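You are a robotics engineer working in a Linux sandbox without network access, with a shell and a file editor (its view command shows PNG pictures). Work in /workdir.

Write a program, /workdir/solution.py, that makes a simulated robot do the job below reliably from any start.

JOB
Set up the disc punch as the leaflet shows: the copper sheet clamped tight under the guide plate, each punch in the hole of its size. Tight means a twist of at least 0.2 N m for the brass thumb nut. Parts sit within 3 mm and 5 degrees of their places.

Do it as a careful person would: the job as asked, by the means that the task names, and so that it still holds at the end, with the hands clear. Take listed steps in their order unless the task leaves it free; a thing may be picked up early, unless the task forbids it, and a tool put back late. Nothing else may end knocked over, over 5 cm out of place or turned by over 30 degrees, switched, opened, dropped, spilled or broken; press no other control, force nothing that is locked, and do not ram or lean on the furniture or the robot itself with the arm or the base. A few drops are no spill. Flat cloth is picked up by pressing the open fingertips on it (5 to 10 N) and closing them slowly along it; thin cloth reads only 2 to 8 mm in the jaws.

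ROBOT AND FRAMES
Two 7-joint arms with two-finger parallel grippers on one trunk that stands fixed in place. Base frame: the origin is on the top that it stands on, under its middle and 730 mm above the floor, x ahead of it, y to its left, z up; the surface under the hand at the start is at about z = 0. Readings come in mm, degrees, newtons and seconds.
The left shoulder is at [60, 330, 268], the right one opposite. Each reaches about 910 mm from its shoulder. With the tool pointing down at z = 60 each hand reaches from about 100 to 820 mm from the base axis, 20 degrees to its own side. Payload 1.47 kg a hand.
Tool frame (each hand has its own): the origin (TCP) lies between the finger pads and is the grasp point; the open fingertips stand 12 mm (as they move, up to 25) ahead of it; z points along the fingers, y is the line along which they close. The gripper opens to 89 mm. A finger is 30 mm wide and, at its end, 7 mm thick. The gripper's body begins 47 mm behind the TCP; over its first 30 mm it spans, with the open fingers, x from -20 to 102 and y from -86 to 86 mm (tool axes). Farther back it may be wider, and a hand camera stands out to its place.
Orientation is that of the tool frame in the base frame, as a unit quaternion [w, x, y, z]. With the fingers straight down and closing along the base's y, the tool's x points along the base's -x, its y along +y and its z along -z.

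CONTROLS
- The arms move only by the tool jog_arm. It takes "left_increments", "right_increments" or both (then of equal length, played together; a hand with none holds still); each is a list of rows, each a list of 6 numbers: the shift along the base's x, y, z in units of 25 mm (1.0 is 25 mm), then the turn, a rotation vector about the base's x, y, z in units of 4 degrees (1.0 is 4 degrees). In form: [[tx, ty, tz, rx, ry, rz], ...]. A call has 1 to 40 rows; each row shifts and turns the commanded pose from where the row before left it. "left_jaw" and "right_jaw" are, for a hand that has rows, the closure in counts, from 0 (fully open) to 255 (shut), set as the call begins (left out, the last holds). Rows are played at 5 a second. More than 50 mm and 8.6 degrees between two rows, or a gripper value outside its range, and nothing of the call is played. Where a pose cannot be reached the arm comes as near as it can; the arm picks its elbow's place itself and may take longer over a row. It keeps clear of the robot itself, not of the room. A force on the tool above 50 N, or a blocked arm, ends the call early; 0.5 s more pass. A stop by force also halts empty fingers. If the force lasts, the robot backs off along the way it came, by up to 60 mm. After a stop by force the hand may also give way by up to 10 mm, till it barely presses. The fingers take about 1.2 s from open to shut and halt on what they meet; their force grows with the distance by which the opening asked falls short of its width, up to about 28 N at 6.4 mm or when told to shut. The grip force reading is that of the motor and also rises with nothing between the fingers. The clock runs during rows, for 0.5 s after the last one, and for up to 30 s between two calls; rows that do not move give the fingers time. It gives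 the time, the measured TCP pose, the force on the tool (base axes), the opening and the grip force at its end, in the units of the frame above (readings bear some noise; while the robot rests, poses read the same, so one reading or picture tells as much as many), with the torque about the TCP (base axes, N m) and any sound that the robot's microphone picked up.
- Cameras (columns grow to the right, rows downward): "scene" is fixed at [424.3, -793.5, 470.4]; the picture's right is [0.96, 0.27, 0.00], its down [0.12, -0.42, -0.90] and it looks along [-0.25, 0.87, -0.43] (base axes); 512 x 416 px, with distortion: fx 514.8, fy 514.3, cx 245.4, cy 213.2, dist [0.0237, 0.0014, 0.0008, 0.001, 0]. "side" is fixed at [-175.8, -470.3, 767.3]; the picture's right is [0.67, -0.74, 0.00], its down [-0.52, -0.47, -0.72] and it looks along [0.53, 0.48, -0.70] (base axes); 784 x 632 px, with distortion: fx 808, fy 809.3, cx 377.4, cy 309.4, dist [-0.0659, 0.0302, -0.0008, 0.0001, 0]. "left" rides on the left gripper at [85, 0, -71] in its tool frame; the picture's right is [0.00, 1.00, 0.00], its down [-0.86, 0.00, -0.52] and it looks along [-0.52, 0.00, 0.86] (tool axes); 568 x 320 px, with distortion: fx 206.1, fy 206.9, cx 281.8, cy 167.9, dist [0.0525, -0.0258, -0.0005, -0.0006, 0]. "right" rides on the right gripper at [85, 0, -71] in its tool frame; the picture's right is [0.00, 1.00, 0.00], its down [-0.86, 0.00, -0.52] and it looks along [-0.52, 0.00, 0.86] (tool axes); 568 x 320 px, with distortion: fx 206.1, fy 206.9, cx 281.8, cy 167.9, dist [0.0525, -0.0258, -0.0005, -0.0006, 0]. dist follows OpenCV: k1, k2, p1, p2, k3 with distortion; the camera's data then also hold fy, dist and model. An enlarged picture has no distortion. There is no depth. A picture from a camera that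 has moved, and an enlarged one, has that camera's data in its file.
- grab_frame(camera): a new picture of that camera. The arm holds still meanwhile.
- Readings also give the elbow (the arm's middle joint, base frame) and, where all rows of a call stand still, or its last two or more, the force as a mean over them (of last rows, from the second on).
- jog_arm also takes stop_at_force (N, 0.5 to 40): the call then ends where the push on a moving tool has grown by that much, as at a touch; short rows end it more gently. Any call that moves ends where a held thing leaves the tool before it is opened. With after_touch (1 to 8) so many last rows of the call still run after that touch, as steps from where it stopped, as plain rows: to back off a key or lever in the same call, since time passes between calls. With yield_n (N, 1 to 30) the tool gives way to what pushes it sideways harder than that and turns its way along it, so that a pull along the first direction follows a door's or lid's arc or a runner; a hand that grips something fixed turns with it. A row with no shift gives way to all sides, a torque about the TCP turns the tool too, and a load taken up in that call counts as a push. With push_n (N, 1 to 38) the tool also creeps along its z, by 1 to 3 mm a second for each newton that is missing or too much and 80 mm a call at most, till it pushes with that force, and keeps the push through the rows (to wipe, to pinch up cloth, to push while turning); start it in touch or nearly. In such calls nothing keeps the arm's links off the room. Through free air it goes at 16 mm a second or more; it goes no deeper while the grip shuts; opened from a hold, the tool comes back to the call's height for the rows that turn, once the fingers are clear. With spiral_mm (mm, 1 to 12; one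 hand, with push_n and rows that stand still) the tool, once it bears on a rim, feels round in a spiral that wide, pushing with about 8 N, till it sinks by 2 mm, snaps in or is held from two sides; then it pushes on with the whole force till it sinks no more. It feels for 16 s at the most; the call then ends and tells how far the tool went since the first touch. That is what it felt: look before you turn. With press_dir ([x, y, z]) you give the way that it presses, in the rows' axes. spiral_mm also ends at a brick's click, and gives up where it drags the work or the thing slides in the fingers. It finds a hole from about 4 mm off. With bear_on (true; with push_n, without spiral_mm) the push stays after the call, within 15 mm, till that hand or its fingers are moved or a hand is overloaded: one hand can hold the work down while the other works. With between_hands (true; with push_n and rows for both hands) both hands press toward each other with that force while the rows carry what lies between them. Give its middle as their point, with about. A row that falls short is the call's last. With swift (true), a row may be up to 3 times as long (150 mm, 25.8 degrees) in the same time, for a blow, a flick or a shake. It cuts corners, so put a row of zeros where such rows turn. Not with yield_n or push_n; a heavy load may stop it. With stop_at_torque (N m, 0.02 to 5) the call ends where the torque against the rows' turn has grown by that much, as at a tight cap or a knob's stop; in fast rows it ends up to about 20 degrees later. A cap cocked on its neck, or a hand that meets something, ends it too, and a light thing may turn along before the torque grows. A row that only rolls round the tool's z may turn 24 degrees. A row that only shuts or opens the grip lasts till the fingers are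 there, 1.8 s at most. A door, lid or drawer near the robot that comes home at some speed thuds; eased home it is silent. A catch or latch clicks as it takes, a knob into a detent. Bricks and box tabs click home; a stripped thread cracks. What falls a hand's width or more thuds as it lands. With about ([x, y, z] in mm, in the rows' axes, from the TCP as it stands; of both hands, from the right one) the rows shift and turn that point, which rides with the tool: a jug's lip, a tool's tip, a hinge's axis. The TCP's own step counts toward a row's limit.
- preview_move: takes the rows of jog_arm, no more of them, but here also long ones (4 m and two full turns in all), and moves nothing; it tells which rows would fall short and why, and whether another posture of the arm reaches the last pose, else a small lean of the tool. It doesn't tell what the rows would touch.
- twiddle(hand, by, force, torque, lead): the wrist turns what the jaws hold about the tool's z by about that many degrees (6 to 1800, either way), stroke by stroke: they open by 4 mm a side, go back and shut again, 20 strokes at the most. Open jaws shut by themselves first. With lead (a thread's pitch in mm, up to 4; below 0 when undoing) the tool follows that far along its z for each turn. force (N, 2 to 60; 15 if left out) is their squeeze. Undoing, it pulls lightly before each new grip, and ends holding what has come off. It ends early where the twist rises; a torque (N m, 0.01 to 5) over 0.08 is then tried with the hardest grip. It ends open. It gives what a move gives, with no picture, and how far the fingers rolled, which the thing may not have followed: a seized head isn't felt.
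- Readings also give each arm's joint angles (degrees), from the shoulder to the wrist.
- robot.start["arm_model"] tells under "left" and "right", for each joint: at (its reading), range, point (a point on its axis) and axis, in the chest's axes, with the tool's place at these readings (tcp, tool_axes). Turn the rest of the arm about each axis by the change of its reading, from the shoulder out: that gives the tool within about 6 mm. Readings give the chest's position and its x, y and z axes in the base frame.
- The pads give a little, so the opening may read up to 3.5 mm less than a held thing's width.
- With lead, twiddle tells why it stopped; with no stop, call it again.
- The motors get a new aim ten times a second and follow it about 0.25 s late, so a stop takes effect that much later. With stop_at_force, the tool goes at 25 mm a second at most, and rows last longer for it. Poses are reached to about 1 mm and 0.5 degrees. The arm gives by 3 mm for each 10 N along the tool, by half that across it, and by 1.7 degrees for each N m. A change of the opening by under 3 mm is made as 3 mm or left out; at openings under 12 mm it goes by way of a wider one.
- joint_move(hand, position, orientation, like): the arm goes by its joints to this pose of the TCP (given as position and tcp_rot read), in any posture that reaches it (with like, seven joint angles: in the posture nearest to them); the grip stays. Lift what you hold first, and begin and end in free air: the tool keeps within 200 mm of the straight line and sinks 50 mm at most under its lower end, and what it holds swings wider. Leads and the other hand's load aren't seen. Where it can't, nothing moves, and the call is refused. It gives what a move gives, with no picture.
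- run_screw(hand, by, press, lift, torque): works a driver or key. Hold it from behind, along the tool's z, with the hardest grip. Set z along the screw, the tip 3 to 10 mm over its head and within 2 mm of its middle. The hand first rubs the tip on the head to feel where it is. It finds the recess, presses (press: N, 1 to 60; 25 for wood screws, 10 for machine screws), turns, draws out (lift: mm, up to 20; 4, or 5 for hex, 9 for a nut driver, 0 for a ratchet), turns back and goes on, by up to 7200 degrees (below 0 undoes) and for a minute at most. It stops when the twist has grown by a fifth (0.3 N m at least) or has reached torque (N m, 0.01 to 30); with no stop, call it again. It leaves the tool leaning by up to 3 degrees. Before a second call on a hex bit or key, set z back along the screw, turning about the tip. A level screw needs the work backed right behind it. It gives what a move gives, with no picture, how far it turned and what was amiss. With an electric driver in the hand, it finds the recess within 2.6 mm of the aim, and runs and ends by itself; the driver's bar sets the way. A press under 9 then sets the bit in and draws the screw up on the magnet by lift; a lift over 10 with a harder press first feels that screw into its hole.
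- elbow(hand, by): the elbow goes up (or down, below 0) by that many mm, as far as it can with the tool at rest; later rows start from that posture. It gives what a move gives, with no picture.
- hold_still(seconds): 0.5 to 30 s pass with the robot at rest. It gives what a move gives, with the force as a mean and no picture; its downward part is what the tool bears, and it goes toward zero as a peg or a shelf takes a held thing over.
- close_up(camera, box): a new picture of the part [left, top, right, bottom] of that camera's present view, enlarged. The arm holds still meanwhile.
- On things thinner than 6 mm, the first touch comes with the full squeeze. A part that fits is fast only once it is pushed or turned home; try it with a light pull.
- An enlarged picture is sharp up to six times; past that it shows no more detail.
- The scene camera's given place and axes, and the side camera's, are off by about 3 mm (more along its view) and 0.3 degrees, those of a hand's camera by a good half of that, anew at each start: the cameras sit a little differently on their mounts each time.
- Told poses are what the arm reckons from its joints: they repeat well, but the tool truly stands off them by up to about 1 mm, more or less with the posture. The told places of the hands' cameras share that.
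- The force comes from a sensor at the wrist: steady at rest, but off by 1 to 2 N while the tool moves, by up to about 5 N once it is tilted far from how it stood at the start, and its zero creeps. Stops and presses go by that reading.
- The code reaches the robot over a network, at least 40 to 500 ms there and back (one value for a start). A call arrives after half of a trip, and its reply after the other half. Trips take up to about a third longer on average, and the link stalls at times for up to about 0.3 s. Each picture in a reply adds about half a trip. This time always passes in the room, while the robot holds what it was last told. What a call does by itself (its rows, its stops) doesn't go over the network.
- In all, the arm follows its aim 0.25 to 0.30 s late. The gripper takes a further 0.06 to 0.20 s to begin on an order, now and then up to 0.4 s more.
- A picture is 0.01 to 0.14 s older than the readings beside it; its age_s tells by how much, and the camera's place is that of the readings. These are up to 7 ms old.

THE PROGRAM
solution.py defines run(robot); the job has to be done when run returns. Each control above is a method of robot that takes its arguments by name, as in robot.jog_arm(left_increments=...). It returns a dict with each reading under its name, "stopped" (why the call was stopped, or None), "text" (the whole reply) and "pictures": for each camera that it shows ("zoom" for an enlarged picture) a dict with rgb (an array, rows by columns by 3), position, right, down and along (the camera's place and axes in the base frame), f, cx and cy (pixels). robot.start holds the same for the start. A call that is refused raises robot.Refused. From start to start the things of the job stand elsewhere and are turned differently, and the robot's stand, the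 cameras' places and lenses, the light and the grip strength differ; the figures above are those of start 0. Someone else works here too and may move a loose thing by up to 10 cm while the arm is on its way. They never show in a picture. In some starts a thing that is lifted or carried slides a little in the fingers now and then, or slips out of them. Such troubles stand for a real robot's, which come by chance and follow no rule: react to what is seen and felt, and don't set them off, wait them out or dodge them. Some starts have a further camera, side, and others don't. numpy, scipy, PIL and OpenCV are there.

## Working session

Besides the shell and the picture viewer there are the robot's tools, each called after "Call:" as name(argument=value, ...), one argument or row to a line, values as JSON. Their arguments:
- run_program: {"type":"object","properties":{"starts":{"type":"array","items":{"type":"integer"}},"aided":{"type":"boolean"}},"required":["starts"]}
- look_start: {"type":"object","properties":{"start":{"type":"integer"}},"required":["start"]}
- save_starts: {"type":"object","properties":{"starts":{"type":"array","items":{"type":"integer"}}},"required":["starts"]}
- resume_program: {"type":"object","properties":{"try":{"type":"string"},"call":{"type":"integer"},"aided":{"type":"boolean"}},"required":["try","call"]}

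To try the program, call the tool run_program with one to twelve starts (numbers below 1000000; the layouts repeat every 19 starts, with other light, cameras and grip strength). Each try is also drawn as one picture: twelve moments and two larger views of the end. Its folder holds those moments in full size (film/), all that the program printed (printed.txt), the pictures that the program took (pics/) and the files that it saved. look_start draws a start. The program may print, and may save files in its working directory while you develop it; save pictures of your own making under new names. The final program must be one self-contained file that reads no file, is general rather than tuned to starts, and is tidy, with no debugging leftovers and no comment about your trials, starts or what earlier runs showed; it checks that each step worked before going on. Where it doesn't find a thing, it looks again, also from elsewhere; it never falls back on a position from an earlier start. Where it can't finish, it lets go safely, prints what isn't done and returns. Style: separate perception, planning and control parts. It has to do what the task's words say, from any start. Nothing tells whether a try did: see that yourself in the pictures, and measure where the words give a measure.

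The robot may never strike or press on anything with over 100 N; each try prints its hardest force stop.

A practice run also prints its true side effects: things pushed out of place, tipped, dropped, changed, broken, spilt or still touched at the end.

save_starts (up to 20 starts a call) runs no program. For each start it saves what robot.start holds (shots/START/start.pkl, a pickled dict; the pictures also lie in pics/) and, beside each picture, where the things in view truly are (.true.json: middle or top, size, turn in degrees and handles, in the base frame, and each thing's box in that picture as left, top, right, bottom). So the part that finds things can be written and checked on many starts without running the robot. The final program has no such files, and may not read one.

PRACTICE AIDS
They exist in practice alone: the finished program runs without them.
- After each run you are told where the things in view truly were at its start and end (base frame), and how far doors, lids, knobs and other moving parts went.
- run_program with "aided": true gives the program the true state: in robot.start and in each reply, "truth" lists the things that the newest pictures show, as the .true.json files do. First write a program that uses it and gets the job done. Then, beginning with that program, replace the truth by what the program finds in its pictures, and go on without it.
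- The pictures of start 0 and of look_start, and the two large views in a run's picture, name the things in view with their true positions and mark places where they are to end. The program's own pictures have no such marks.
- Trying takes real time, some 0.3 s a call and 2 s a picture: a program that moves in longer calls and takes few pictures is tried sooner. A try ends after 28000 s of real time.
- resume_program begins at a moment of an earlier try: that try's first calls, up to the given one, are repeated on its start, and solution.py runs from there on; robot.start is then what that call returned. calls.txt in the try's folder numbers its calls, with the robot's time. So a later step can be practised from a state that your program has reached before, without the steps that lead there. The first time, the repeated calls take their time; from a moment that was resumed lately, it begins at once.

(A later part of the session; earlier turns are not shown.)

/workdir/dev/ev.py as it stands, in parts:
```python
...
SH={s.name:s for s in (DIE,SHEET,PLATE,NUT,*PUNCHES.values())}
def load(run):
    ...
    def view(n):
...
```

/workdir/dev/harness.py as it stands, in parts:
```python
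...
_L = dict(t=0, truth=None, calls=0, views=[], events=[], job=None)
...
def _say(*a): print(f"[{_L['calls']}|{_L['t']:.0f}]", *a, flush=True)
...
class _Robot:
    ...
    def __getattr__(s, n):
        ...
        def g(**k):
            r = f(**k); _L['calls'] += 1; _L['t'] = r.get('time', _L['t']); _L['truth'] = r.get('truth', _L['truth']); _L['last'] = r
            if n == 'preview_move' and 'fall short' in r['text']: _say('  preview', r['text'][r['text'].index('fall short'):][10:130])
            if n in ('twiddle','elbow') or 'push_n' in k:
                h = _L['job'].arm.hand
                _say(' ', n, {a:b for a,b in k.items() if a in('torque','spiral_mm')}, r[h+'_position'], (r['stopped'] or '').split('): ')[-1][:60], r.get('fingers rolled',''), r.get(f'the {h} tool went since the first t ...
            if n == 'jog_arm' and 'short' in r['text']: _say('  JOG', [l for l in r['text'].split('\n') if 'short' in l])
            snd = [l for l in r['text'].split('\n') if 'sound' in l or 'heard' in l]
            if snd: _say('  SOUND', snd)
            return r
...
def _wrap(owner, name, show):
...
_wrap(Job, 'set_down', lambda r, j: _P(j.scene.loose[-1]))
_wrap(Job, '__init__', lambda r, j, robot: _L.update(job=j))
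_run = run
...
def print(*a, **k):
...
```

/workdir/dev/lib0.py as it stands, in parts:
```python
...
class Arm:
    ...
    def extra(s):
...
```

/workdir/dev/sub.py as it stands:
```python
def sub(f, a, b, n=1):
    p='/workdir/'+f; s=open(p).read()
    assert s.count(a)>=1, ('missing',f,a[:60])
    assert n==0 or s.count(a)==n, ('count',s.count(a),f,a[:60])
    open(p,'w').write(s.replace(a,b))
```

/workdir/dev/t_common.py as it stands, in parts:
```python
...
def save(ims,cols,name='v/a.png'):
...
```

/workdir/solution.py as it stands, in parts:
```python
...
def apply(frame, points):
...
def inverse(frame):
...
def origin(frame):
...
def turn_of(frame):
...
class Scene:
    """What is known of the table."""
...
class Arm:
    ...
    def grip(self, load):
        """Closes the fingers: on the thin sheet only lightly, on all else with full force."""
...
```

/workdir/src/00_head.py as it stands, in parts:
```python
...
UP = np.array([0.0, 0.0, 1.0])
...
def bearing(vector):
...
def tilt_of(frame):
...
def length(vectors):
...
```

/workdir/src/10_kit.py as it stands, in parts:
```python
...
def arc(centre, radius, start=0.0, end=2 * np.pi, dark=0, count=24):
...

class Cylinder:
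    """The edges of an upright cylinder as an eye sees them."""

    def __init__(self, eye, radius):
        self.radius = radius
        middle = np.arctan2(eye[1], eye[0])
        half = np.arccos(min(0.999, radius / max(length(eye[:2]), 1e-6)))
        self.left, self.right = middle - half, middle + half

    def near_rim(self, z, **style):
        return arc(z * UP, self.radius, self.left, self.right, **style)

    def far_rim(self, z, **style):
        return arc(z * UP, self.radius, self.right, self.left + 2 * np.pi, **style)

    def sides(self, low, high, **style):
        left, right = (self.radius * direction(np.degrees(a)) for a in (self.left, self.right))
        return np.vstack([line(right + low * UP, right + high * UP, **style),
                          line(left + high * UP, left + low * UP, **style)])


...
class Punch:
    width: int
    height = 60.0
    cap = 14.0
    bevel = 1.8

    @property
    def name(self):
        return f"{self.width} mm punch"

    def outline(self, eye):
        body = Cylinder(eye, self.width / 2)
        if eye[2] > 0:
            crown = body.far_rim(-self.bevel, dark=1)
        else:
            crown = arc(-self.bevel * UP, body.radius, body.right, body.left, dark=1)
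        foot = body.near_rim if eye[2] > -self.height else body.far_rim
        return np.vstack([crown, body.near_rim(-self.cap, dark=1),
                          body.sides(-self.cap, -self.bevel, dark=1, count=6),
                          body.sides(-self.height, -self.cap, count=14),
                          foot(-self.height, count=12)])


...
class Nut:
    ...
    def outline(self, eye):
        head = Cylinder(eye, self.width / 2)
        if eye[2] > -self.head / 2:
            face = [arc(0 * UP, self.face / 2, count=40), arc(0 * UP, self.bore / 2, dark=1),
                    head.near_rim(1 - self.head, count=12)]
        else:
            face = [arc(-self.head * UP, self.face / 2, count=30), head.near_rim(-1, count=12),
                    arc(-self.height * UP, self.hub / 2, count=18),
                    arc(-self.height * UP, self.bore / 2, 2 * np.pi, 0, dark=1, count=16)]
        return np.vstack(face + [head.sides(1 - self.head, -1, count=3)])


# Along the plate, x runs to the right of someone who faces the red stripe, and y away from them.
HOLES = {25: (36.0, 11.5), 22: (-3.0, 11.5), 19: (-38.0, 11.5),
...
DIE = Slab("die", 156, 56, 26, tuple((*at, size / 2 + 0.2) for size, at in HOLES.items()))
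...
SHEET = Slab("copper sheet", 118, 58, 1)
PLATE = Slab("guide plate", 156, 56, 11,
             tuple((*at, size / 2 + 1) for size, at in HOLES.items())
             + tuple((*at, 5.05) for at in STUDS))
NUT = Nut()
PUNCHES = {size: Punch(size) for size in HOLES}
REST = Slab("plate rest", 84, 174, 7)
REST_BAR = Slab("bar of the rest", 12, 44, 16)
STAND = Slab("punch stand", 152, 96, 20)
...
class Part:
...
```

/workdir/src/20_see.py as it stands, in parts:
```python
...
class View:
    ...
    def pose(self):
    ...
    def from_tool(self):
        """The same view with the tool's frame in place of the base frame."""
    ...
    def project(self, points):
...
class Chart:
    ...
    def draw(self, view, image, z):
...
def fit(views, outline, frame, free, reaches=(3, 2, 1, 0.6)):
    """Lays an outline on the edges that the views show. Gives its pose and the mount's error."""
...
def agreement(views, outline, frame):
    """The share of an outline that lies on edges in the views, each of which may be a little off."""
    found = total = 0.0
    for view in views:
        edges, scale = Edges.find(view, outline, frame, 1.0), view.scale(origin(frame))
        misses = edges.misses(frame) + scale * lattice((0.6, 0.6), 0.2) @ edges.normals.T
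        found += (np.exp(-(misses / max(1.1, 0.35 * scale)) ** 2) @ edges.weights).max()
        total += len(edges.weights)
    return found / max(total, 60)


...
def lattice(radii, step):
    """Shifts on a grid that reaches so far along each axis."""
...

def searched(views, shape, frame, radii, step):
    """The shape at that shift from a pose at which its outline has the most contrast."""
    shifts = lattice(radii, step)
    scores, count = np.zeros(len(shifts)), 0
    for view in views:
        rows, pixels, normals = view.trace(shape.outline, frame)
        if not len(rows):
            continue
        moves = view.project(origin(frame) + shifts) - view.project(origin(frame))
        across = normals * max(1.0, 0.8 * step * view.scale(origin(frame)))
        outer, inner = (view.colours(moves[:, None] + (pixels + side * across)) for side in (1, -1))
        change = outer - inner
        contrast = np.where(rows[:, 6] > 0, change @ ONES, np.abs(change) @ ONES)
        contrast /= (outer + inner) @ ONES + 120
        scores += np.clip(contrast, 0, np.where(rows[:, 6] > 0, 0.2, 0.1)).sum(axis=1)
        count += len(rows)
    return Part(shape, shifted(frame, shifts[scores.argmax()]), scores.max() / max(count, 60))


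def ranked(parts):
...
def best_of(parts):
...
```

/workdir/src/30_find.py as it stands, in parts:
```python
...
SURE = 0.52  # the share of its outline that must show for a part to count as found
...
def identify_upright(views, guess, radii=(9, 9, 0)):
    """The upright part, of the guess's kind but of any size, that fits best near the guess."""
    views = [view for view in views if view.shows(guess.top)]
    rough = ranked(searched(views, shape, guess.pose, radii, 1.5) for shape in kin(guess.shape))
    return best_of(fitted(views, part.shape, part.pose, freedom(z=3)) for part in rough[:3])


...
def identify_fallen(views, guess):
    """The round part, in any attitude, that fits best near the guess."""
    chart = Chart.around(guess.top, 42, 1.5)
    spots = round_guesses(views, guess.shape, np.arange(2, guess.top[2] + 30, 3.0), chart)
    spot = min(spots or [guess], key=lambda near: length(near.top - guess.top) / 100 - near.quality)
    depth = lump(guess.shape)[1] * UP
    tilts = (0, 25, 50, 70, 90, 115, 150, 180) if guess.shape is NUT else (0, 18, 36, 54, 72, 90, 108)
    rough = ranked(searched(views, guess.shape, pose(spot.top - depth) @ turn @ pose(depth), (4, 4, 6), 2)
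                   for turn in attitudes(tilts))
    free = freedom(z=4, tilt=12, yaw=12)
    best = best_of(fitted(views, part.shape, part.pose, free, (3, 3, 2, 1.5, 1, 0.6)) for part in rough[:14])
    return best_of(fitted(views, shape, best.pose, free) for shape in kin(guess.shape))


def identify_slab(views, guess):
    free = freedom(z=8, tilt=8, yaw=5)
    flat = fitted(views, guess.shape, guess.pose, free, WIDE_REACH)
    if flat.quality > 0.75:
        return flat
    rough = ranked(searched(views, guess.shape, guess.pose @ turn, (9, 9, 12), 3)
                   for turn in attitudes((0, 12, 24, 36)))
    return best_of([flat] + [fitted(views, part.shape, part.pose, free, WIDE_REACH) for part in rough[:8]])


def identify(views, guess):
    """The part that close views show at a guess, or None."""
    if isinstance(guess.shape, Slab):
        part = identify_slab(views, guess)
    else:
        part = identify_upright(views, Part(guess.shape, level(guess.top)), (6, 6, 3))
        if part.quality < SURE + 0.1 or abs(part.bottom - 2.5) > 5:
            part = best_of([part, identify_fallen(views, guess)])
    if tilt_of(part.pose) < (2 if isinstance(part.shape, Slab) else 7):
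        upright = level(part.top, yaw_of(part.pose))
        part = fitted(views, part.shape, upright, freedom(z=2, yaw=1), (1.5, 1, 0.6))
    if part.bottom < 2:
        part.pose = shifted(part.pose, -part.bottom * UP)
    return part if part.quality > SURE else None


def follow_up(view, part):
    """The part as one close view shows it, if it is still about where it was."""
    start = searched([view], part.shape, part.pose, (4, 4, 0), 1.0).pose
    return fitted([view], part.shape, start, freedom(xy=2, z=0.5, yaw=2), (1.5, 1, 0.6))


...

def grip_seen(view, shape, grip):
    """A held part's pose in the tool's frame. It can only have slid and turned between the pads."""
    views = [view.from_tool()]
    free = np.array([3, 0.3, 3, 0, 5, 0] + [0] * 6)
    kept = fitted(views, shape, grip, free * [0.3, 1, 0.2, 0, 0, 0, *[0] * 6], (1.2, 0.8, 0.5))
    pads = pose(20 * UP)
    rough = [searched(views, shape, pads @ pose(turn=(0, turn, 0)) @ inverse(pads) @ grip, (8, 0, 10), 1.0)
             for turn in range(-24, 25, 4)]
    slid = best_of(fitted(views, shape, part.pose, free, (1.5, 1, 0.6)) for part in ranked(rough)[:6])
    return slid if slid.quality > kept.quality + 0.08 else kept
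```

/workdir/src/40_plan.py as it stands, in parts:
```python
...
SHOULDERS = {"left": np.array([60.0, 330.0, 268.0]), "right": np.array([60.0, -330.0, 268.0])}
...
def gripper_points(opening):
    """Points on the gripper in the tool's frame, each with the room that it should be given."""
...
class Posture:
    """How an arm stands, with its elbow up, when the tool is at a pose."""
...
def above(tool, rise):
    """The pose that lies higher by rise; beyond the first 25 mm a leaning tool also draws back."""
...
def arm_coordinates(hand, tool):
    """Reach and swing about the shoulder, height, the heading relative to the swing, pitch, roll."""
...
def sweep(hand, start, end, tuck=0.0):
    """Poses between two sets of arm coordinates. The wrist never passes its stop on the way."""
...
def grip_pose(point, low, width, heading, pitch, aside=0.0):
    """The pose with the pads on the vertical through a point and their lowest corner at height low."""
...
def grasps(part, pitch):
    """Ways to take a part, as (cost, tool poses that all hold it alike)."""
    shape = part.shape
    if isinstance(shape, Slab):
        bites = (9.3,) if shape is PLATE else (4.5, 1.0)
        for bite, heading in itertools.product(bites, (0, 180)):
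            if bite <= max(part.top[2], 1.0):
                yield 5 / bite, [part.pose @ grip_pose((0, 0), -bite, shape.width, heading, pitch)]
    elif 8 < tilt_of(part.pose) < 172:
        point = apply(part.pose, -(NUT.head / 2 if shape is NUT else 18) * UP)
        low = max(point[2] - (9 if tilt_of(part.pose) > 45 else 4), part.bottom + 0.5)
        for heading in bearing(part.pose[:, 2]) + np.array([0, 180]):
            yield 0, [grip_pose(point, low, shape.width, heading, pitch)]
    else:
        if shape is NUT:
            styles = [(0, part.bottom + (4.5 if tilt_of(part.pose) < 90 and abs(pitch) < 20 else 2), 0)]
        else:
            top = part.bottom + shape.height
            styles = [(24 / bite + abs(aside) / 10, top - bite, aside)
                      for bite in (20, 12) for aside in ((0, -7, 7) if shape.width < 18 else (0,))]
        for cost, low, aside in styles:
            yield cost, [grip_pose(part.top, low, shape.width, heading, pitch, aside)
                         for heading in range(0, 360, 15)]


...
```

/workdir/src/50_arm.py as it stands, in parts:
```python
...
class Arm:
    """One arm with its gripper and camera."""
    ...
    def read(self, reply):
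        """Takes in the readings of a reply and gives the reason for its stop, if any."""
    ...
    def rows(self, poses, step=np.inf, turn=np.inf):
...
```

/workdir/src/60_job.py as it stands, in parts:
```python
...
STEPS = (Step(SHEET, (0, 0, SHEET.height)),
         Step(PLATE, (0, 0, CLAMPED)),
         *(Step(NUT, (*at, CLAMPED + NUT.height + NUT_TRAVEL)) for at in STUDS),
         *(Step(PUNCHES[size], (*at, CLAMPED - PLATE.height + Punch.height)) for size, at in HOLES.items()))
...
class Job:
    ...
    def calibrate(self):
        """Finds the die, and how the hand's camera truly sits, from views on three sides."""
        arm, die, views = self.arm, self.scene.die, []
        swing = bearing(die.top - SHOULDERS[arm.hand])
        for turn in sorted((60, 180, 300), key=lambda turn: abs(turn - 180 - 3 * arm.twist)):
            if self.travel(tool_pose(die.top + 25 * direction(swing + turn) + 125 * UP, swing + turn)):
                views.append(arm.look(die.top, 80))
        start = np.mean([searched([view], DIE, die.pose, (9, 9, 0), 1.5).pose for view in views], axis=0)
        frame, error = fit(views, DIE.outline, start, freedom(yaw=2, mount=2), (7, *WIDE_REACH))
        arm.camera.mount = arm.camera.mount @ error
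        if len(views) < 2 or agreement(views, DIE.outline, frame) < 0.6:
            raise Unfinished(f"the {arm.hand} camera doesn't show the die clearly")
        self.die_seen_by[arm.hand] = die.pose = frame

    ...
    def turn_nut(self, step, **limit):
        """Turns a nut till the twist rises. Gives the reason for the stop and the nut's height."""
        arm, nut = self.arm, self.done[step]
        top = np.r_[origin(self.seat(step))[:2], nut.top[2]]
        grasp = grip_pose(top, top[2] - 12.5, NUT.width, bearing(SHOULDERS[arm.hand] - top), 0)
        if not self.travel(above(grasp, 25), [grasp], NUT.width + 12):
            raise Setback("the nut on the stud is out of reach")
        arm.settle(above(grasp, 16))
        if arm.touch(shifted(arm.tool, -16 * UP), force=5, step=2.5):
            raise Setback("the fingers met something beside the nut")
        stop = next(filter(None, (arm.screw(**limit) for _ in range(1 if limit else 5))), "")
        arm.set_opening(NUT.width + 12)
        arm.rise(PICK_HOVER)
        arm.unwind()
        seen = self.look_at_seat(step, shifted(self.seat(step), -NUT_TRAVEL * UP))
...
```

View /workdir/v/a.png

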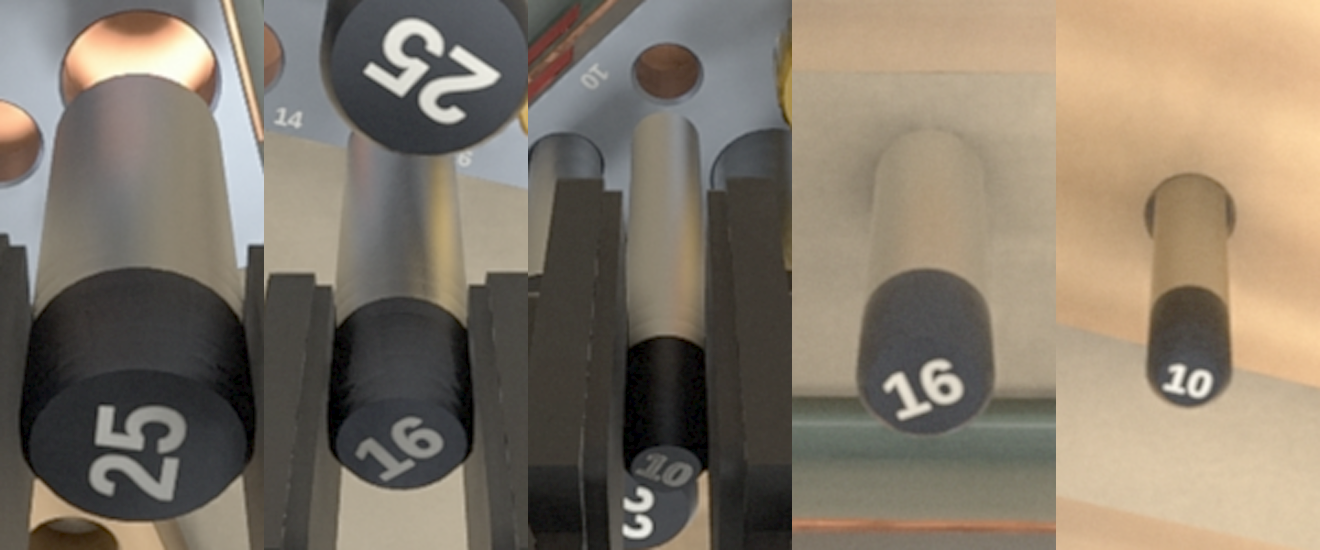

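```bash
cd /workdir && python - <<'EOF'
exec(open('/workdir/dev/sub.py').read())
sub('src/10_kit.py','    bevel = 1.8\n','    bevel = 1.5\n')
sub('src/10_kit.py','''        if eye[2] > 0:
            crown = body.far_rim(-self.bevel, dark=1)
        else:
            crown = arc(-self.bevel * UP, body.radius, body.right, body.left, dark=1)
''','''        steep = abs(eye[2]) > length(eye[:2]) + body.radius
        end, z = (body, -self.bevel) if steep else (Cylinder(eye, body.radius - self.bevel), 0)
        if eye[2] > 0:
            crown = end.far_rim(z, dark=1)
        else:
            crown = arc(z * UP, end.radius, end.right, end.left, dark=1)
''')
s=open('/workdir/src/10_kit.py').read()
a=s.index('        head = Cylinder(eye, self.width / 2)\n'); b=s.index('# Along the plate')
s=s[:a]+'''        head, face, hub = (Cylinder(eye, width / 2) for width in (self.width, self.face, self.hub))
        sides = head.sides(1 - self.head, -1, count=3 if abs(eye[2]) > length(eye[:2]) else 8)
        neck = np.vstack([hub.sides(-self.height, -self.head, count=6),
                          hub.near_rim(-self.height, count=14)])
        if eye[2] < -self.height - 0.2 * length(eye[:2]):
            return np.vstack([sides, neck, head.near_rim(-1, count=16), hub.far_rim(-self.height, count=10),
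                              arc(-self.height * UP, self.bore / 2, 2 * np.pi, 0, dark=1, count=16),
                              beside_disc(face.far_rim(-self.head), eye, -self.height, hub.radius)])
        neck = beside_disc(neck, eye, -self.head, head.radius)
        if eye[2] < 0.2 * length(eye[:2]):
            return np.vstack([sides, neck, face.near_rim(0), face.near_rim(-self.head, count=16)])
        return np.vstack([sides, neck, arc(0 * UP, face.radius, count=40),
                          arc(0 * UP, self.bore / 2, dark=1), head.near_rim(1 - self.head, count=12)])


'''+s[b:]
s=s.replace('''class Cylinder:''','''def beside_disc(rows, eye, z, radius):
    """Those rows that a level disc about the axis doesn't hide from the eye."""
    sight = eye - rows[:, :3]
    share = (z - rows[:, 2]) / (sight[:, 2] + 1e-9)
    crossing = rows[:, :2] + share[:, None] * sight[:, :2]
    return rows[(share < 0) | (share > 1) | (length(crossing) > radius)]


class Cylinder:''')
open('/workdir/src/10_kit.py','w').write(s)
EOF
cat > dev/t_id.py <<'EOF'
exec(open('/workdir/dev/ev.py').read().split("if __name__")[0])
L=load(sys.argv[1]); ims=[]
for e in map(int,sys.argv[2:]):
    kind,ns,name,frame,res=L['events'][e]; vs=[L['view'](n) for n in ns]
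    SURE0=SURE; t=time.time(); p=identify(vs,Part(SH[name],frame)) or identify_fallen(vs,Part(SH[name],frame))
    print(e,p.shape.name,p.middle,f"tilt {tilt_of(p.pose):.0f} axis {bearing(p.pose[:,2]):.0f} q{p.quality:.2f} {time.time()-t:.1f}s")
    for v in vs:
        c=np.clip(v.project(p.middle).astype(int),90,[478,229])*2; ims.append(draw(v,[p],2)[c[1]-180:c[1]+180,c[0]-180:c[0]+180])
save(ims,3)
EOF
python dev/t_id.py 018_start11 20 23 24
```

```text
20 thumb nut [ 351.46 -316.94   13.18] tilt 89 axis 76 q0.60 0.7s
23 thumb nut [ 433.32 -328.05   13.52] tilt 94 axis -69 q0.57 0.7s
24 thumb nut [ 433.38 -328.16   13.44] tilt 93 axis -70 q0.56 0.7s
```

View /workdir/v/a.png

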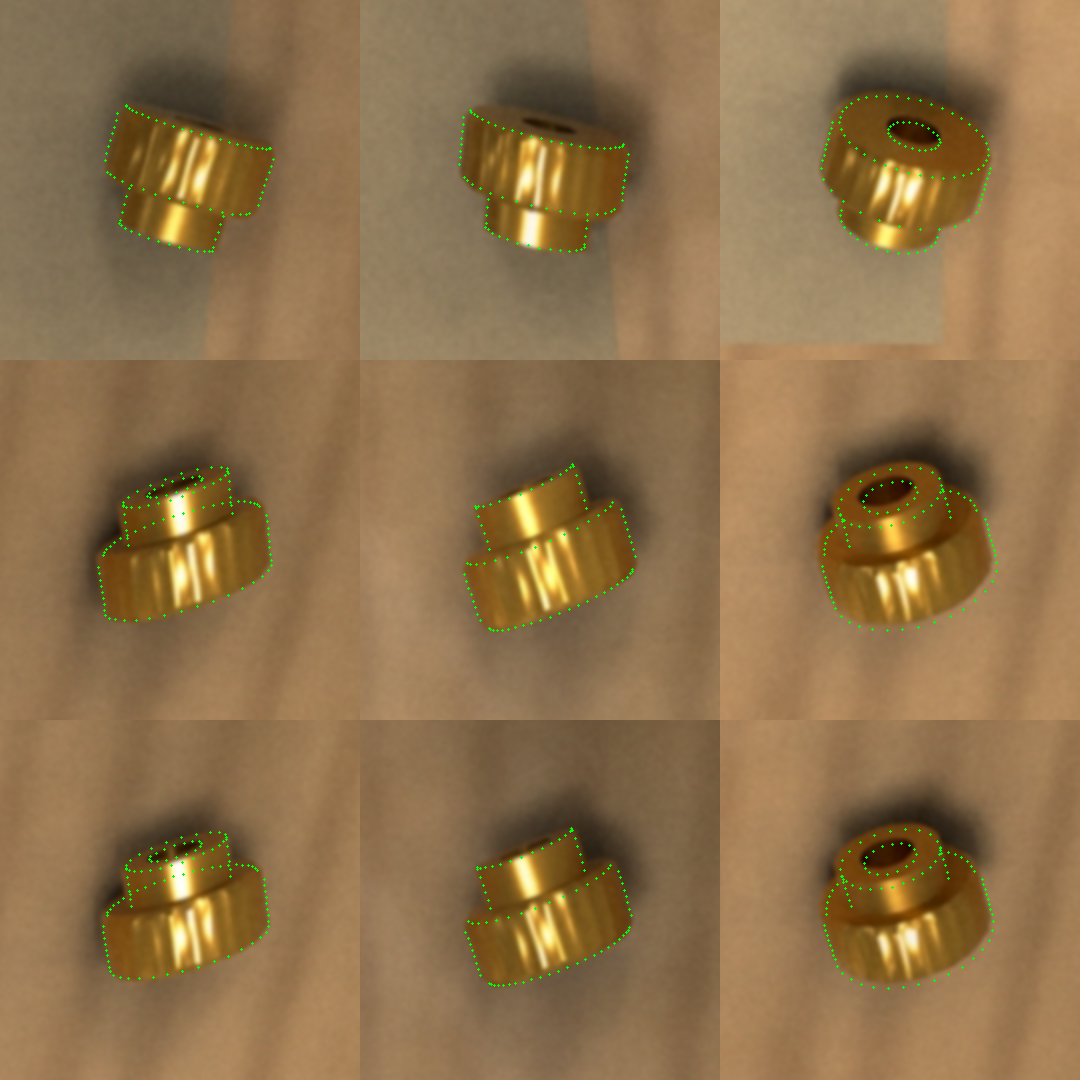

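```bash
cd /workdir && cat > dev/t_moved.py <<'EOF'
import pickle,glob,json,sys,numpy as np
for run in sys.argv[1:]:
    s=int(run.split('start')[1])%19
    T0=[t for f in glob.glob(f'shots/{s}/pics/*.true.json') for t in json.load(open(f))['things']]
    L=pickle.load(open(run+'/log.pkl','rb')); seen=set(); out=[]
    for v in L['views']:
        for t in v['truth'] or []:
            c=[np.array(t['centre'])-u['centre'] for u in T0 if u['name']==t['name']]
            if not c: continue
            d=min(c,key=np.linalg.norm); k=(t['name'],tuple(np.round(np.array(t['centre'])/8)))
            if np.linalg.norm(d)>4 and abs(d[2])<2 and k not in seen: seen.add(k); out.append((v['call'],t['name'],d.tolist()))
    print(run,out[:6])
EOF
python dev/t_moved.py runs/017_* runs/018_*; python - <<'EOF'
import pickle,glob,json,numpy as np
for f in sorted(glob.glob('/workdir/runs/014_*/log.pkl')):
    s=int(f.split('start')[1].split('/')[0])
    T0=[t for g in glob.glob(f'/workdir/shots/{s}/pics/*.true.json') for t in json.load(open(g))['things']]
    out={}
    for i,l in enumerate(pickle.load(open(f,'rb'))):
        for t in l[3]:
            c=[np.array(t['centre'])-u['centre'] for u in T0 if u['name']==t['name']]
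            if c and np.linalg.norm(min(c,key=np.linalg.norm))>4: out.setdefault(t['name'],(i,min(c,key=np.linalg.norm).tolist()))
    print(s,out)
EOF
```

```text
runs/017_start0 []
runs/017_start11 []
runs/018_start1 [(115, 'guide plate', [7.0, -7.0, 0.0])]
runs/018_start11 []
runs/018_start13 []
runs/018_start2 []
runs/018_start3 []
runs/018_start8 []
11 {}
13 {}
14 {}
16 {}
2 {}
4 {}
6 {}
8 {}
```

```bash
cd /workdir && python - <<'EOF'
exec(open('/workdir/dev/sub.py').read())
sub('src/10_kit.py','''            return np.vstack([sides, neck, head.near_rim(-1, count=16), hub.far_rim(-self.height, count=10),
                              arc(-self.height * UP, self.bore / 2, 2 * np.pi, 0, dark=1, count=16),
                              beside_disc(face.far_rim(-self.head), eye, -self.height, hub.radius)])
''','''            shoulder = arc(-self.head * UP, face.radius, count=30)
            for z in np.linspace(-self.height, -self.head - 1, 4):
                shoulder = beside_disc(shoulder, eye, z, hub.radius)
            return np.vstack([sides, neck, shoulder, face.near_rim(0, count=16),
                              hub.far_rim(-self.height, count=10),
                              arc(-self.height * UP, self.bore / 2, 2 * np.pi, 0, dark=1, count=16)])
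''')
s=open('/workdir/src/30_find.py').read()
a=s.index('def grip_seen(')
s=s[:a]+'''def grip_seen(view, shape, grip):
    """A held part's pose in the tool's frame. It can only have sunk and turned between the pads."""
    def outline(eye):
        rows = shape.outline(eye)
        across = np.abs(rows[:, :3] @ grip[1, :3])
        return rows[(across < shape.width / 2 - 0.8) | (length(apply(grip, rows[:, :3])[:, ::2]) > 28)]

    def fitted_from(start, free):
        frame, _ = fit(views, outline, start, np.pad(free, (0, 6)), (1.5, 1, 0.6))
        return Part(shape, frame, agreement(views, outline, frame))

    views, down, pads = [view.from_tool()], -view.tool[2, :3], pose(20 * UP)
    kept = fitted_from(grip, [0.7, 0.3, 0.6, 0, 0, 0])
    slides = np.outer(np.arange(-6, 20), down)[:, None] + lattice((1, 0, 0), 1.0)
    rough = ranked(searched(views, shape, pads @ pose(turn=(0, turn, 0)) @ inverse(pads) @ grip,
                            slides.reshape(-1, 3), 1.0) for turn in range(-30, 31, 3))
    slid = best_of(fitted_from(part.pose, [0.7, 0.3, 2, 0, 3, 0]) for part in rough[:6])
    return slid if slid.quality > kept.quality + 0.08 else kept


'''
s=s.replace('guess.pose, radii, 1.5)','guess.pose, lattice(radii, 1.5), 1.5)')
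s=s.replace('pose(depth), (4, 4, 6), 2)','pose(depth), lattice((4, 4, 6), 2), 2)')
s=s.replace('turn, (9, 9, 12), 3)','turn, lattice((9, 9, 12), 3), 3)')
s=s.replace('part.pose, (4, 4, 0), 1.0)','part.pose, lattice((4, 4, 0), 1.0), 1.0)')
s=s.replace('return part if part.quality > SURE else None','return part if part.quality > SURE - 0.08 else None')
open('/workdir/src/30_find.py','w').write(s)
sub('src/60_job.py','die.pose, (9, 9, 0), 1.5)','die.pose, lattice((9, 9, 0), 1.5), 1.5)')
sub('src/20_see.py','''def searched(views, shape, frame, radii, step):
    """The shape at that shift from a pose at which its outline has the most contrast."""
    shifts = lattice(radii, step)
''','''def searched(views, shape, frame, shifts, step):
    """The shape at that one of the shifts, a step apart, at which its outline has the most contrast."""
''')
sub('src/60_job.py','top[2] - 12.5','top[2] - 10.8')
sub('dev/harness.py',"_wrap(Job, '__init__'",'''_wrap(Arm, 'touch', lambda r, a, goal, force, **k: r and a.tool[2,3]-goal[2,3] > (6 if a.load else 1) and f"gap {a.tool[2,3]-goal[2,3]:.1f} {_L['last'][a.hand+'_wrist_force']} was {_L['prev'][a.hand+'_wrist_force']} {_L['last']['stopped'][:22]}")
def _plain(p): return (p.shape.name, p.pose.tolist())
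_L['snaps'] = {}
def _snap(j):
    s = j.scene
    _L['snaps'][_L['calls']] = dict(die=_plain(s.die), leaflet=s.leaflet.tolist(), holders={k.name: [_plain(p) for p in v] for k, v in s.holders.items()},
        loose=[_plain(p) for p in s.loose], done={STEPS.index(k): _plain(v) for k, v in j.done.items()}, tight=j.tight, scenery=np.array(j.scenery).tolist(),
        mounts={h: a.camera.mount.tolist() for h, a in j.arms.items()}, seen={h: v.tolist() for h, v in j.die_seen_by.items()}, hand=j.arm.hand)
def _restore(j, d):
    SH = {s.name: s for s in (DIE, SHEET, PLATE, NUT, REST, REST_BAR, STAND, *PUNCHES.values())}
    P = lambda t: Part(SH[t[0]], np.array(t[1]))
    j.done = {STEPS[k]: P(v) for k, v in d['done'].items()}
    j.scene = Scene(P(d['die']), np.array(d['leaflet']), {SH[k]: [P(p) for p in v] for k, v in d['holders'].items()}, [P(p) for p in d['loose']], list(j.done.values()))
    j.tight, j.scenery, j.arm = d['tight'], list(np.array(d['scenery'])), j.arms[d['hand']]
    for h, a in j.arms.items(): a.camera.mount = np.array(d['mounts'][h]); j.die_seen_by[h] = np.array(d['seen'][h])
_install = Job.install
def _inst(j, step, *a, **k):
    _L['job'].arm.robot.hold_still(seconds=0.5); _snap(j); _say('INSTALL', step.shape.name); return _install(j, step, *a, **k)
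Job.install = _inst
_wrap(Job, '__init__\'''')
sub('dev/harness.py',"_L['last'] = r\n","\n            if 'left_position' in r and n != 'preview_move': _L['prev'] = _L.get('last', r); _L['last'] = r\n")
EOF
cat > dev/mkresume.py <<'EOF'
"""mkresume.py RUN CALL [extra.py]: builds solution.py that resumes from the snapshot at or before CALL"""
import pickle,sys,os
S=pickle.load(open(f'/workdir/runs/{sys.argv[1]}/log.pkl','rb'))['snaps']
c=max(k for k in S if k<=int(sys.argv[2])); print('snapshot at call',c)
open('/workdir/dev/_resume.py','w').write(f"\n_SNAP={S[c]!r}\nJob.get_bearings=lambda j:_restore(j,_SNAP)\n")
os.system('sh /workdir/dev/build.sh dev/harness.py dev/_resume.py '+' '.join(sys.argv[3:]))
EOF
cat > dev/t_grip.py <<'EOF'
exec(open('/workdir/dev/ev.py').read().split("if __name__")[0])
for run in sys.argv[1:]:
    L=load(run); out=[]
    for i,(kind,ns,name,frame,res) in enumerate(L['events']):
        if kind=='grip':
            r=grip_seen(L['view'](ns[0]),SH[name],frame); d=r.top-origin(frame)
            out.append(f"{name[:2]}:{d[0]:.1f},{d[2]:.1f},{turn_of(r.pose@inverse(frame))[1]:.0f} q{r.quality:.2f}")
    print(run,' | '.join(out))
EOF
python dev/t_grip.py 017_start0 018_start1 018_start2 018_start3 018_start8 018_start11
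```

```text
017_start0 co:0.4,-0.5,-0 q0.91 | gu:0.2,0.1,0 q0.65 | th:-0.2,-0.2,0 q0.81 | th:0.6,0.2,-0 q0.79 | 25:-0.2,-0.9,-0 q0.81 | 22:-0.1,-0.2,0 q0.72 | 19:-0.1,0.1,0 q0.76 | 16:-0.3,-0.1,0 q0.82 | 14:-0.3,-0.6,-0 q0.77 | 12:-0.3,-0.4,-0 q0.80 | 10:-0.4,-0.5,0 q0.76
018_start1 co:0.5,-0.3,0 q0.93 | gu:0.2,-0.8,0 q0.62 | th:0.1,-0.1,0 q0.78 | th:-0.2,-0.3,0 q0.82 | 25:0.3,-0.2,0 q0.86 | 22:0.1,-0.4,0 q0.77 | 19:-0.3,-0.2,-0 q0.82 | 16:0.0,-0.3,-0 q0.77 | 14:0.3,0.6,0 q0.79 | 12:-0.0,-0.2,0 q0.81 | 10:4.2,11.3,-10 q0.63 | 10:-0.1,0.3,0 q0.79
018_start2 co:0.1,0.3,-0 q0.95 | gu:0.3,-0.5,0 q0.66 | th:-0.5,-0.4,-0 q0.77 | th:-0.3,-0.4,-0 q0.81 | 25:-0.2,-0.1,-0 q0.87 | 22:-0.1,-0.2,-0 q0.73 | 19:-0.5,-0.3,0 q0.64 | 16:-0.3,-0.2,0 q0.79 | 14:-0.4,-0.9,0 q0.65 | 12:-0.5,-0.9,-0 q0.75 | 10:-0.5,-0.8,-0 q0.70 | 10:-0.1,0.2,0 q0.61
018_start3 co:0.3,-0.4,0 q0.87 | gu:0.0,-0.3,-0 q0.63 | th:0.1,0.0,0 q0.82 | th:0.0,-0.4,-0 q0.77 | 25:-0.1,-0.1,0 q0.83 | 22:-0.6,-0.5,0 q0.75 | 19:-0.3,-0.3,0 q0.76 | 16:-0.0,-0.1,0 q0.75 | 14:-0.2,0.0,0 q0.76 | 12:-0.3,-0.2,-0 q0.78 | 10:-0.5,0.1,-0 q0.68
018_start8 co:0.3,-0.7,-0 q0.85 | gu:0.1,-0.9,0 q0.59 | th:-0.1,-0.0,0 q0.79 | th:0.1,-0.1,0 q0.80 | 25:0.2,-0.3,-0 q0.73 | 22:-0.2,0.0,0 q0.89 | 19:-0.2,-0.2,-0 q0.75 | 16:-0.1,-0.3,-0 q0.77 | 14:-0.2,-0.3,0 q0.76 | 12:-0.3,0.0,0 q0.82 | 10:0.0,-0.2,0 q0.80
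018_start11 co:0.6,-0.8,0 q0.69 | gu:-0.1,-0.9,0 q0.55 | th:-0.3,-0.2,-0 q0.77 | th:-0.3,-0.3,-0 q0.80
```

```bash
cd /workdir && cat > dev/t_x.py <<'EOF'
exec(open('/workdir/dev/ev.py').read().split("if __name__")[0])
L=load('018_start1'); kind,ns,name,frame,res=L['events'][61]; v=L['view'](ns[0])
r=grip_seen(v,SH[name],frame)
ims=[draw(v.from_tool(),p,2.2)[:,440:810] for p in ([],[r],[Part(SH[name],res[1])])]
save([(255*(i/255.)**0.6).astype('u1') for i in ims],3)
EOF
python dev/t_x.py
```

```text
(no output)
```

View /workdir/v/a.png

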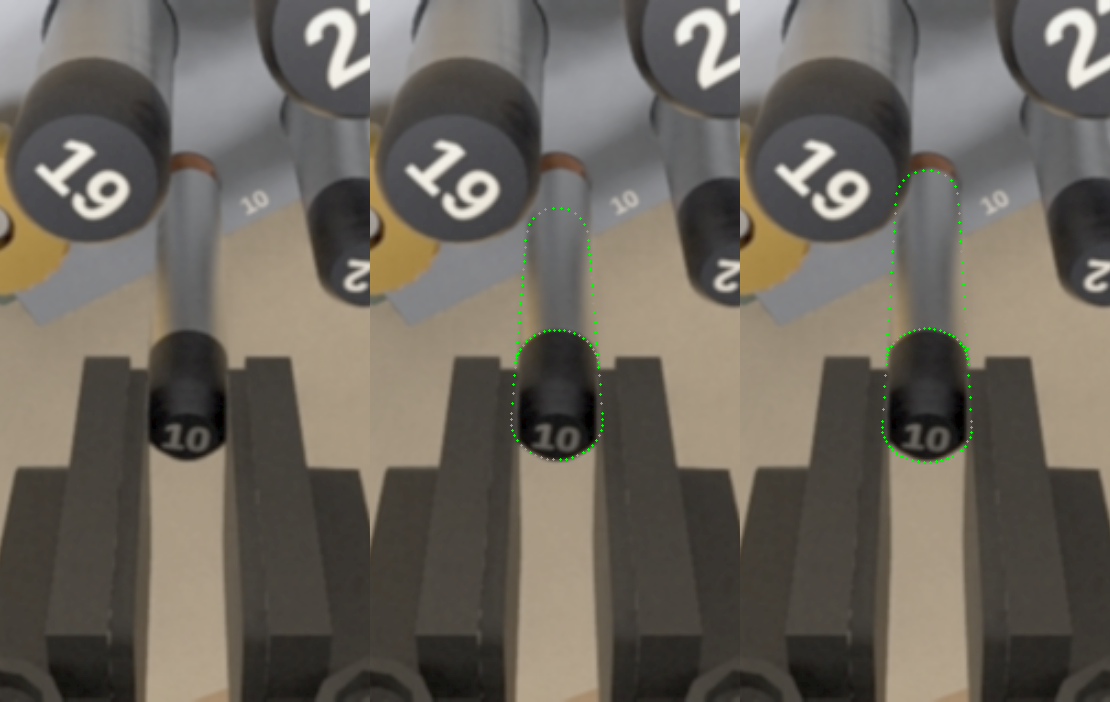

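```bash
cd /workdir && python - <<'EOF'
exec(open('/workdir/dev/sub.py').read())
sub('src/30_find.py','''        across = np.abs(rows[:, :3] @ grip[1, :3])
        return rows[(across < shape.width / 2 - 0.8) | (length(apply(grip, rows[:, :3])[:, ::2]) > 28)]

    def fitted_from(start, free):
        frame, _ = fit(views, outline, start, np.pad(free, (0, 6)), (1.5, 1, 0.6))
        return Part(shape, frame, agreement(views, outline, frame))
''','''        between_pads = np.abs(rows[:, :3] @ grip[1, :3]) < shape.width / 2 - 0.8
        past_pads = ~between_pads & (length(apply(grip, rows[:, :3])[:, ::2]) > 28)
        return np.vstack([rows[between_pads], rows[past_pads][::2]])

    def fitted_from(start, free):
        frame, _ = fit(views, outline, start, np.pad(free, (0, 6)), (1.5, 1, 0.6))
        turned = length(turn_of(frame @ inverse(grip)))
        return Part(shape, frame, agreement(views, outline, frame) - min(turned, 10) / 150)
''')
sub('src/20_see.py','    return found / max(total, 60)','    return found / max(total, 40)')
sub('src/10_kit.py','foot(-self.height, count=12)','foot(-self.height, count=16)')
sub('src/40_plan.py',"styles = [(0, part.bottom + (4.5 if tilt_of(part.pose) < 90 and abs(pitch) < 20 else 2), 0)]","styles = [(0, part.bottom + 2.5, 0)]")
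sub('src/40_plan.py',"styles = [(24 / bite + abs(aside) / 10","styles = [(70 / bite + abs(aside) / 10")
sub('src/40_plan.py',"for bite in (20, 12) for","for bite in (28, 20, 12) for")
EOF
python dev/t_grip.py 018_start1 018_start2
cat > dev/x_reach.py <<'EOF'

def run(robot):
    arm = Arm(robot, 'right'); top = np.array([119.5, -260.7, 60])
    sw = bearing(top - SHOULDERS['right'])
    import re
    for pitch, rhos in ((-20,(140,160,180,200,220)),(-27,(120,140,160,180,200,220,240)),(-35,(120,140,160,180,200,220,240)),(-45,(120,150,180,210,240)),(25,(20,45,70,290,315,340)),(40,(20,45,70,290,315,340)),(55,(20,45,70,290,315,340))):
        out = []
        for rho in rhos:
            g = grip_pose(top, 40, 16, sw + rho, pitch)
            route = sweep('right', arm_coordinates('right', arm.tool), arm_coordinates('right', above(g, 110)))
            route = route[::-4][::-1]
            rows = arm.rows([*route, above(g, 55), above(g, 25), g])
            t = robot.preview_move(right_increments=rows)['text']
            P = Posture('right', g)
            m = re.search(r'rows? ([\d, ]+) \(row \d+: (.*?); short by ([\d.]+) mm and ([\d.]+)', t)
            out.append(f"{rho}(b{P.bend:.0f} t{P.twist:.0f} s{P.stretch:.0f}):" + (f"{[int(r)-len(route) for r in m[1].split(',')]} {m[2][-9:]} {m[3]}/{m[4]}" if m else 'OK'))
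        _b.print(pitch, ' '.join(out).replace(', ',',').replace('.0',''))
EOF
sh dev/build.sh dev/harness.py dev/x_reach.py
```

```text
018_start1 co:0.5,-0.4,0 q0.92 | gu:0.2,-0.7,0 q0.60 | th:0.1,-0.1,0 q0.78 | th:-0.2,-0.3,0 q0.82 | 25:0.2,-0.2,0 q0.88 | 22:0.0,-0.4,0 q0.74 | 19:-0.3,-0.2,-0 q0.84 | 16:0.1,-0.3,-0 q0.73 | 14:0.3,0.6,0 q0.81 | 12:-0.0,-0.2,0 q0.80 | 10:4.4,11.3,-11 q0.58 | 10:-0.1,0.3,0 q0.76
018_start2 co:0.1,0.3,-0 q0.95 | gu:0.3,-0.5,0 q0.65 | th:-0.5,-0.4,-0 q0.77 | th:-0.3,-0.4,-0 q0.81 | 25:-0.3,-0.1,-0 q0.85 | 22:-0.1,-0.2,-0 q0.71 | 19:-0.5,-0.3,0 q0.63 | 16:-0.3,-0.2,0 q0.73 | 14:-0.4,-0.9,0 q0.68 | 12:-0.5,-0.8,-0 q0.75 | 10:-0.4,-0.8,-0 q0.68 | 10:-0.1,0.2,0 q0.62
1757 solution.py
```

Call:
resume_program(
  try="018_start13",
  call=372,
  aided=true,
)

```text
start 13: the program ran to its end; ended at 1060 s after 42 calls; force stops 0; side effects: none; picture: runs/019_start13/film.png
truly, at the start (base frame, mm): copper sheet middle [132.0, 65.0, 17.0], turned -79.0 degrees; guide plate middle [230.0, 84.0, 21.0], turned -79.0 degrees; ten millimetre punch middle [265.0, -342.0, 35.0], turned -66.0 degrees; twelve millimetre punch middle [295.0, -407.0, 35.0], turned -66.0 degrees; fourteen millimetre punch middle [280.0, -374.0, 35.0], turned -66.0 degrees; sixteen millimetre punch middle [120.0, -261.0, 30.0], turned -62.0 degrees; nineteen millimetre punch middle [172.0, -446.0, 30.0], turned -130.0 degrees; twenty-two millimetre punch middle [165.0, -205.0, 30.0], turned 80.0 degrees; twenty-five millimetre punch middle [337.0, -67.0, 30.0], turned -170.0 degrees; brass thumb nut middle [39.0, -98.0, 9.0], turned -167.0 degrees; brass thumb nut middle [163.0, -127.0, 9.0], turned 96.0 degrees; punch leaflet middle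 [482.0, -148.0, 133.0], turned -90.0 degrees; purple t-shirt middle [47.0, -665.0, 24.0], its own corners (two of the hem, then the upper outer ends) [[2.0, -643.0, 5.0], [34.0, -647.0, 6.0], [-15.0, -634.0, 7.0], [77.0, -719.0, 5.0]], the middle of its top edge [54.0, -596.0, 6.0], 28% lying open; shirt tray middle [140.0, -656.0, 20.0], turned -90.0 degrees; blue t-shirt middle [238.0, -648.0, 27.0], its own corners (two of the hem, then the upper outer ends) [[287.0, -593.0, 39.0], [288.0, -744.0, 6.0], [142.0, -663.0, 5.0], [270.0, -574.0, 31.0]], the middle of its top edge [283.0, -582.0, 6.0], 25% lying open; plate rest middle [181.0, 75.0, 8.0], turned -79.0 degrees
truly, at the end (base frame, mm): copper sheet middle [268.0, -148.0, 27.0], turned -90.0 degrees; guide plate middle [268.0, -148.0, 33.0], turned -90.0 degrees; ten millimetre punch middle [265.0, -342.0, 35.0], turned -66.0 degrees; twelve millimetre punch middle [295.0, -407.0, 35.0], turned -66.0 degrees; fourteen millimetre punch middle [280.0, -374.0, 35.0], turned -66.0 degrees; sixteen millimetre punch middle [120.0, -261.0, 30.0], turned -62.0 degrees; nineteen millimetre punch middle [279.0, -110.0, 57.0], turned 5.0 degrees; twenty-two millimetre punch middle [280.0, -145.0, 57.0], turned 121.0 degrees; twenty-five millimetre punch middle [279.0, -184.0, 57.0], turned -125.0 degrees; brass thumb nut middle [268.0, -214.0, 47.0], turned -67.0 degrees; brass thumb nut middle [268.0, -82.0, 47.0], turned 92.0 degrees; punch leaflet middle [482.0, -148.0, 133.0], turned -90.0 degrees; findings block middle [293.0, 612.0, 12.0], turned -90.0 degrees; punch stand middle [295.0, -348.0, 10.0], turned -66.0 degrees; pendant leaflet middle [482.0, 447.0, 133.0], turned -90.0 degrees; plate rest middle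 [181.0, 75.0, 8.0], turned -79.0 degrees
-20 140(b86 t-19 s112):[1,2,3] ot's body 17/0 160(b84 t-9 s120):[2,3] ot's body 13/0 180(b84 t0 s123):OK 200(b84 t9 s120):[2] ot's body 21/0 220(b86 t19 s112):[2,3] ot's body 30/0
-27 120(b85 t-23 s124):[1,2,3] ot's body 49/0 140(b83 t-15 s139):[1,2,3] ot's body 4/0 160(b82 t-7 s148):[2,3] ot's body 6/0 180(b81 t0 s151):OK 200(b82 t7 s148):OK 220(b83 t15 s139):[2,3] ot's body 19/0 240(b85 t23 s124):[1,2,3] ot's body 28/0
-35 120(b83 t-17 s153):[1,2,3] ot's body 32/0 140(b82 t-12 s170):[2,3] ot's body 27/0 160(b82 t-6 s180):[3] ot's body 28/0 180(b82 t0 s184):OK 200(b82 t6 s180):OK 220(b82 t12 s170):[2,3] ot's body 10/0 240(b83 t17 s153):[1,2,3] ot's body 13/0
-45 120(b84 t-13 s190):[1,2,3] ot's body 15/0 150(b84 t-6 s215):[2,3] ot's body 6/0 180(b85 t0 s223):OK 210(b84 t6 s215):OK 240(b84 t13 s190):[2,3] ot's body 37/0
25 20(b82 t-172 s140):[1,2,3] ot's body 50/0 45(b84 t-162 s128):[1,2,3] ot's body 44/0 70(b89 t-151 s108):[0,1,2,3] ot's body 7/3 290(b89 t151 s108):[0,1,2,3] ot's body 8/2 315(b84 t162 s128):[1,2,3] ot's body 34/0 340(b82 t172 s140):[1,2,3] ot's body 57/0
40 20(b83 t-175 s200):[3] ot's body 24/0 45(b83 t-169 s185):[2,3] ot's body 16/0 70(b83 t-163 s160):[1,2,3] ot's body 27/0 290(b83 t163 s160):[1,2,3] ot's body 45/0 315(b83 t169 s185):[2,3] ot's body 31/0 340(b83 t175 s200):[2,3] ot's body 4/0
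55 20(b89 t-177 s258):OK 45(b88 t-173 s242):[2,3] ot's body 5/0 70(b86 t-170 s215):[-1,0,1,2,3] ot's body 9/4 290(b86 t170 s215):[1,2,3] ot's body 22/0 315(b88 t173 s242):[2,3] ot's body 19/0 340(b89 t177 s258):[3] ot's body 21/0
```

```bash
cd /workdir && cat > dev/t_x.py <<'EOF'
exec(open('/workdir/dev/t_common.py').read())
import re
top = np.array([119.5, -260.7, 60]); sw = bearing(top - SHOULDERS['right'])
for line in open('runs/019_start13/printed.txt'):
    if not re.match(r'-?\d+ \d',line): continue
    pitch=int(line.split()[0]); out=[]
    for rho,res in re.findall(r'(\d+)\(b.*?\):(OK|\S+ ot.s body \d+)',line):
        g=grip_pose(top,40,16,sw+int(rho),pitch); P=gripper_points(89)
        r=length((apply(g,P[:,:3])-SHOULDERS['right'])[:,:2])
        out.append(f"{rho}:{res.split()[-1]}({r[P[:,3]==0].min():.0f},{r[P[:,3]==5].min():.0f},{r[P[:,3]>5].min():.0f})")
    print(pitch,*out)
EOF
python dev/t_x.py
```

```text
-20 140:17(56,68,56) 160:13(72,85,66) 180:OK(89,100,71) 200:21(72,85,66) 220:30(56,68,56)
-27 120:49(42,50,45) 140:4(56,74,65) 160:6(73,90,81) 180:OK(89,105,86) 200:OK(73,90,81) 220:19(56,74,65) 240:28(42,50,45)
-35 120:32(43,57,54) 140:27(58,81,75) 160:28(74,97,92) 180:OK(90,111,97) 200:OK(74,97,92) 220:10(58,81,75) 240:13(43,57,54)
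-45 120:15(45,66,67) 150:6(69,99,98) 180:OK(93,119,110) 210:OK(69,99,98) 240:37(45,66,67)
25 20:50(73,89,19) 45:44(52,67,47) 70:7(38,33,35) 290:8(38,33,35) 315:34(52,67,47) 340:57(73,89,19)
40 20:24(75,102,48) 45:16(55,80,53) 70:27(40,46,50) 290:45(40,46,50) 315:31(55,80,53) 340:4(75,102,48)
55 20:OK(80,115,84) 45:5(59,93,77) 70:9(42,60,69) 290:22(42,60,69) 315:19(59,93,77) 340:21(80,115,84)
```

```bash
cd /workdir && cat > dev/t_x.py <<'EOF'
exec(open('/workdir/dev/ev.py').read().split("if __name__")[0])
L=load('018_start1'); kind,ns,name,grip,res=L['events'][61]; view=L['view'](ns[0]); shape=SH[name]
def outline(eye):
    rows = shape.outline(eye)
    between_pads = np.abs(rows[:, :3] @ grip[1, :3]) < shape.width / 2 - 0.8
    past_pads = ~between_pads & (length(apply(grip, rows[:, :3])[:, ::2]) > 28)
    return np.vstack([rows[between_pads], rows[past_pads][::2]])
views, down, pads = [view.from_tool()], -view.tool[2, :3], pose(20 * UP)
slides = np.outer(np.arange(-6, 20), down)[:, None] + lattice((1, 0, 0), 1.0)
for turn in range(-15,10,3):
    p=searched(views, shape, pads @ pose(turn=(0, turn, 0)) @ inverse(pads) @ grip, slides.reshape(-1, 3), 1.0)
    f,_=fit(views, outline, p.pose, np.pad([0.7, 0.3, 2, 0, 3, 0], (0, 6)), (1.5, 1, 0.6))
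    print(turn,p.top-origin(grip),round(p.quality,3),origin(f)-origin(grip),turn_of(f@inverse(grip))[1].round(1),round(agreement(views,outline,f),2))
print(agreement(views,outline,res[1]))
EOF
python dev/t_x.py
```

```text
-15 [ 3.76  0.   12.37] 0.124 [ 4.08  0.14 12.04] -12.6 0.48
-12 [ 4.06  0.   10.82] 0.121 [ 4.36  0.24 11.32] -10.7 0.64
-9 [ 1.33  0.   13.3 ] 0.121 [ 1.59  0.27 13.86] -5.9 0.67
-6 [ 0.58  0.01 13.83] 0.101 [ 0.84  0.3  14.57] -4.7 0.69
-3 [ 0.8   0.   11.39] 0.093 [ 1.1   0.26 14.07] -3.9 0.67
0 [-1.    0.01 15.  ] 0.094 [-0.9   0.28 15.95] -0.4 0.79
3 [-1.82  0.01 15.65] 0.089 [-1.76  0.28 16.21] 3.4 0.75
6 [-2.65  0.01 16.34] 0.088 [-2.48  0.27 17.04] 3.8 0.75
9 [-1.51  0.01 16.08] 0.087 [-2.    0.16 16.05] 7.5 0.5
0.6659934070695374
```

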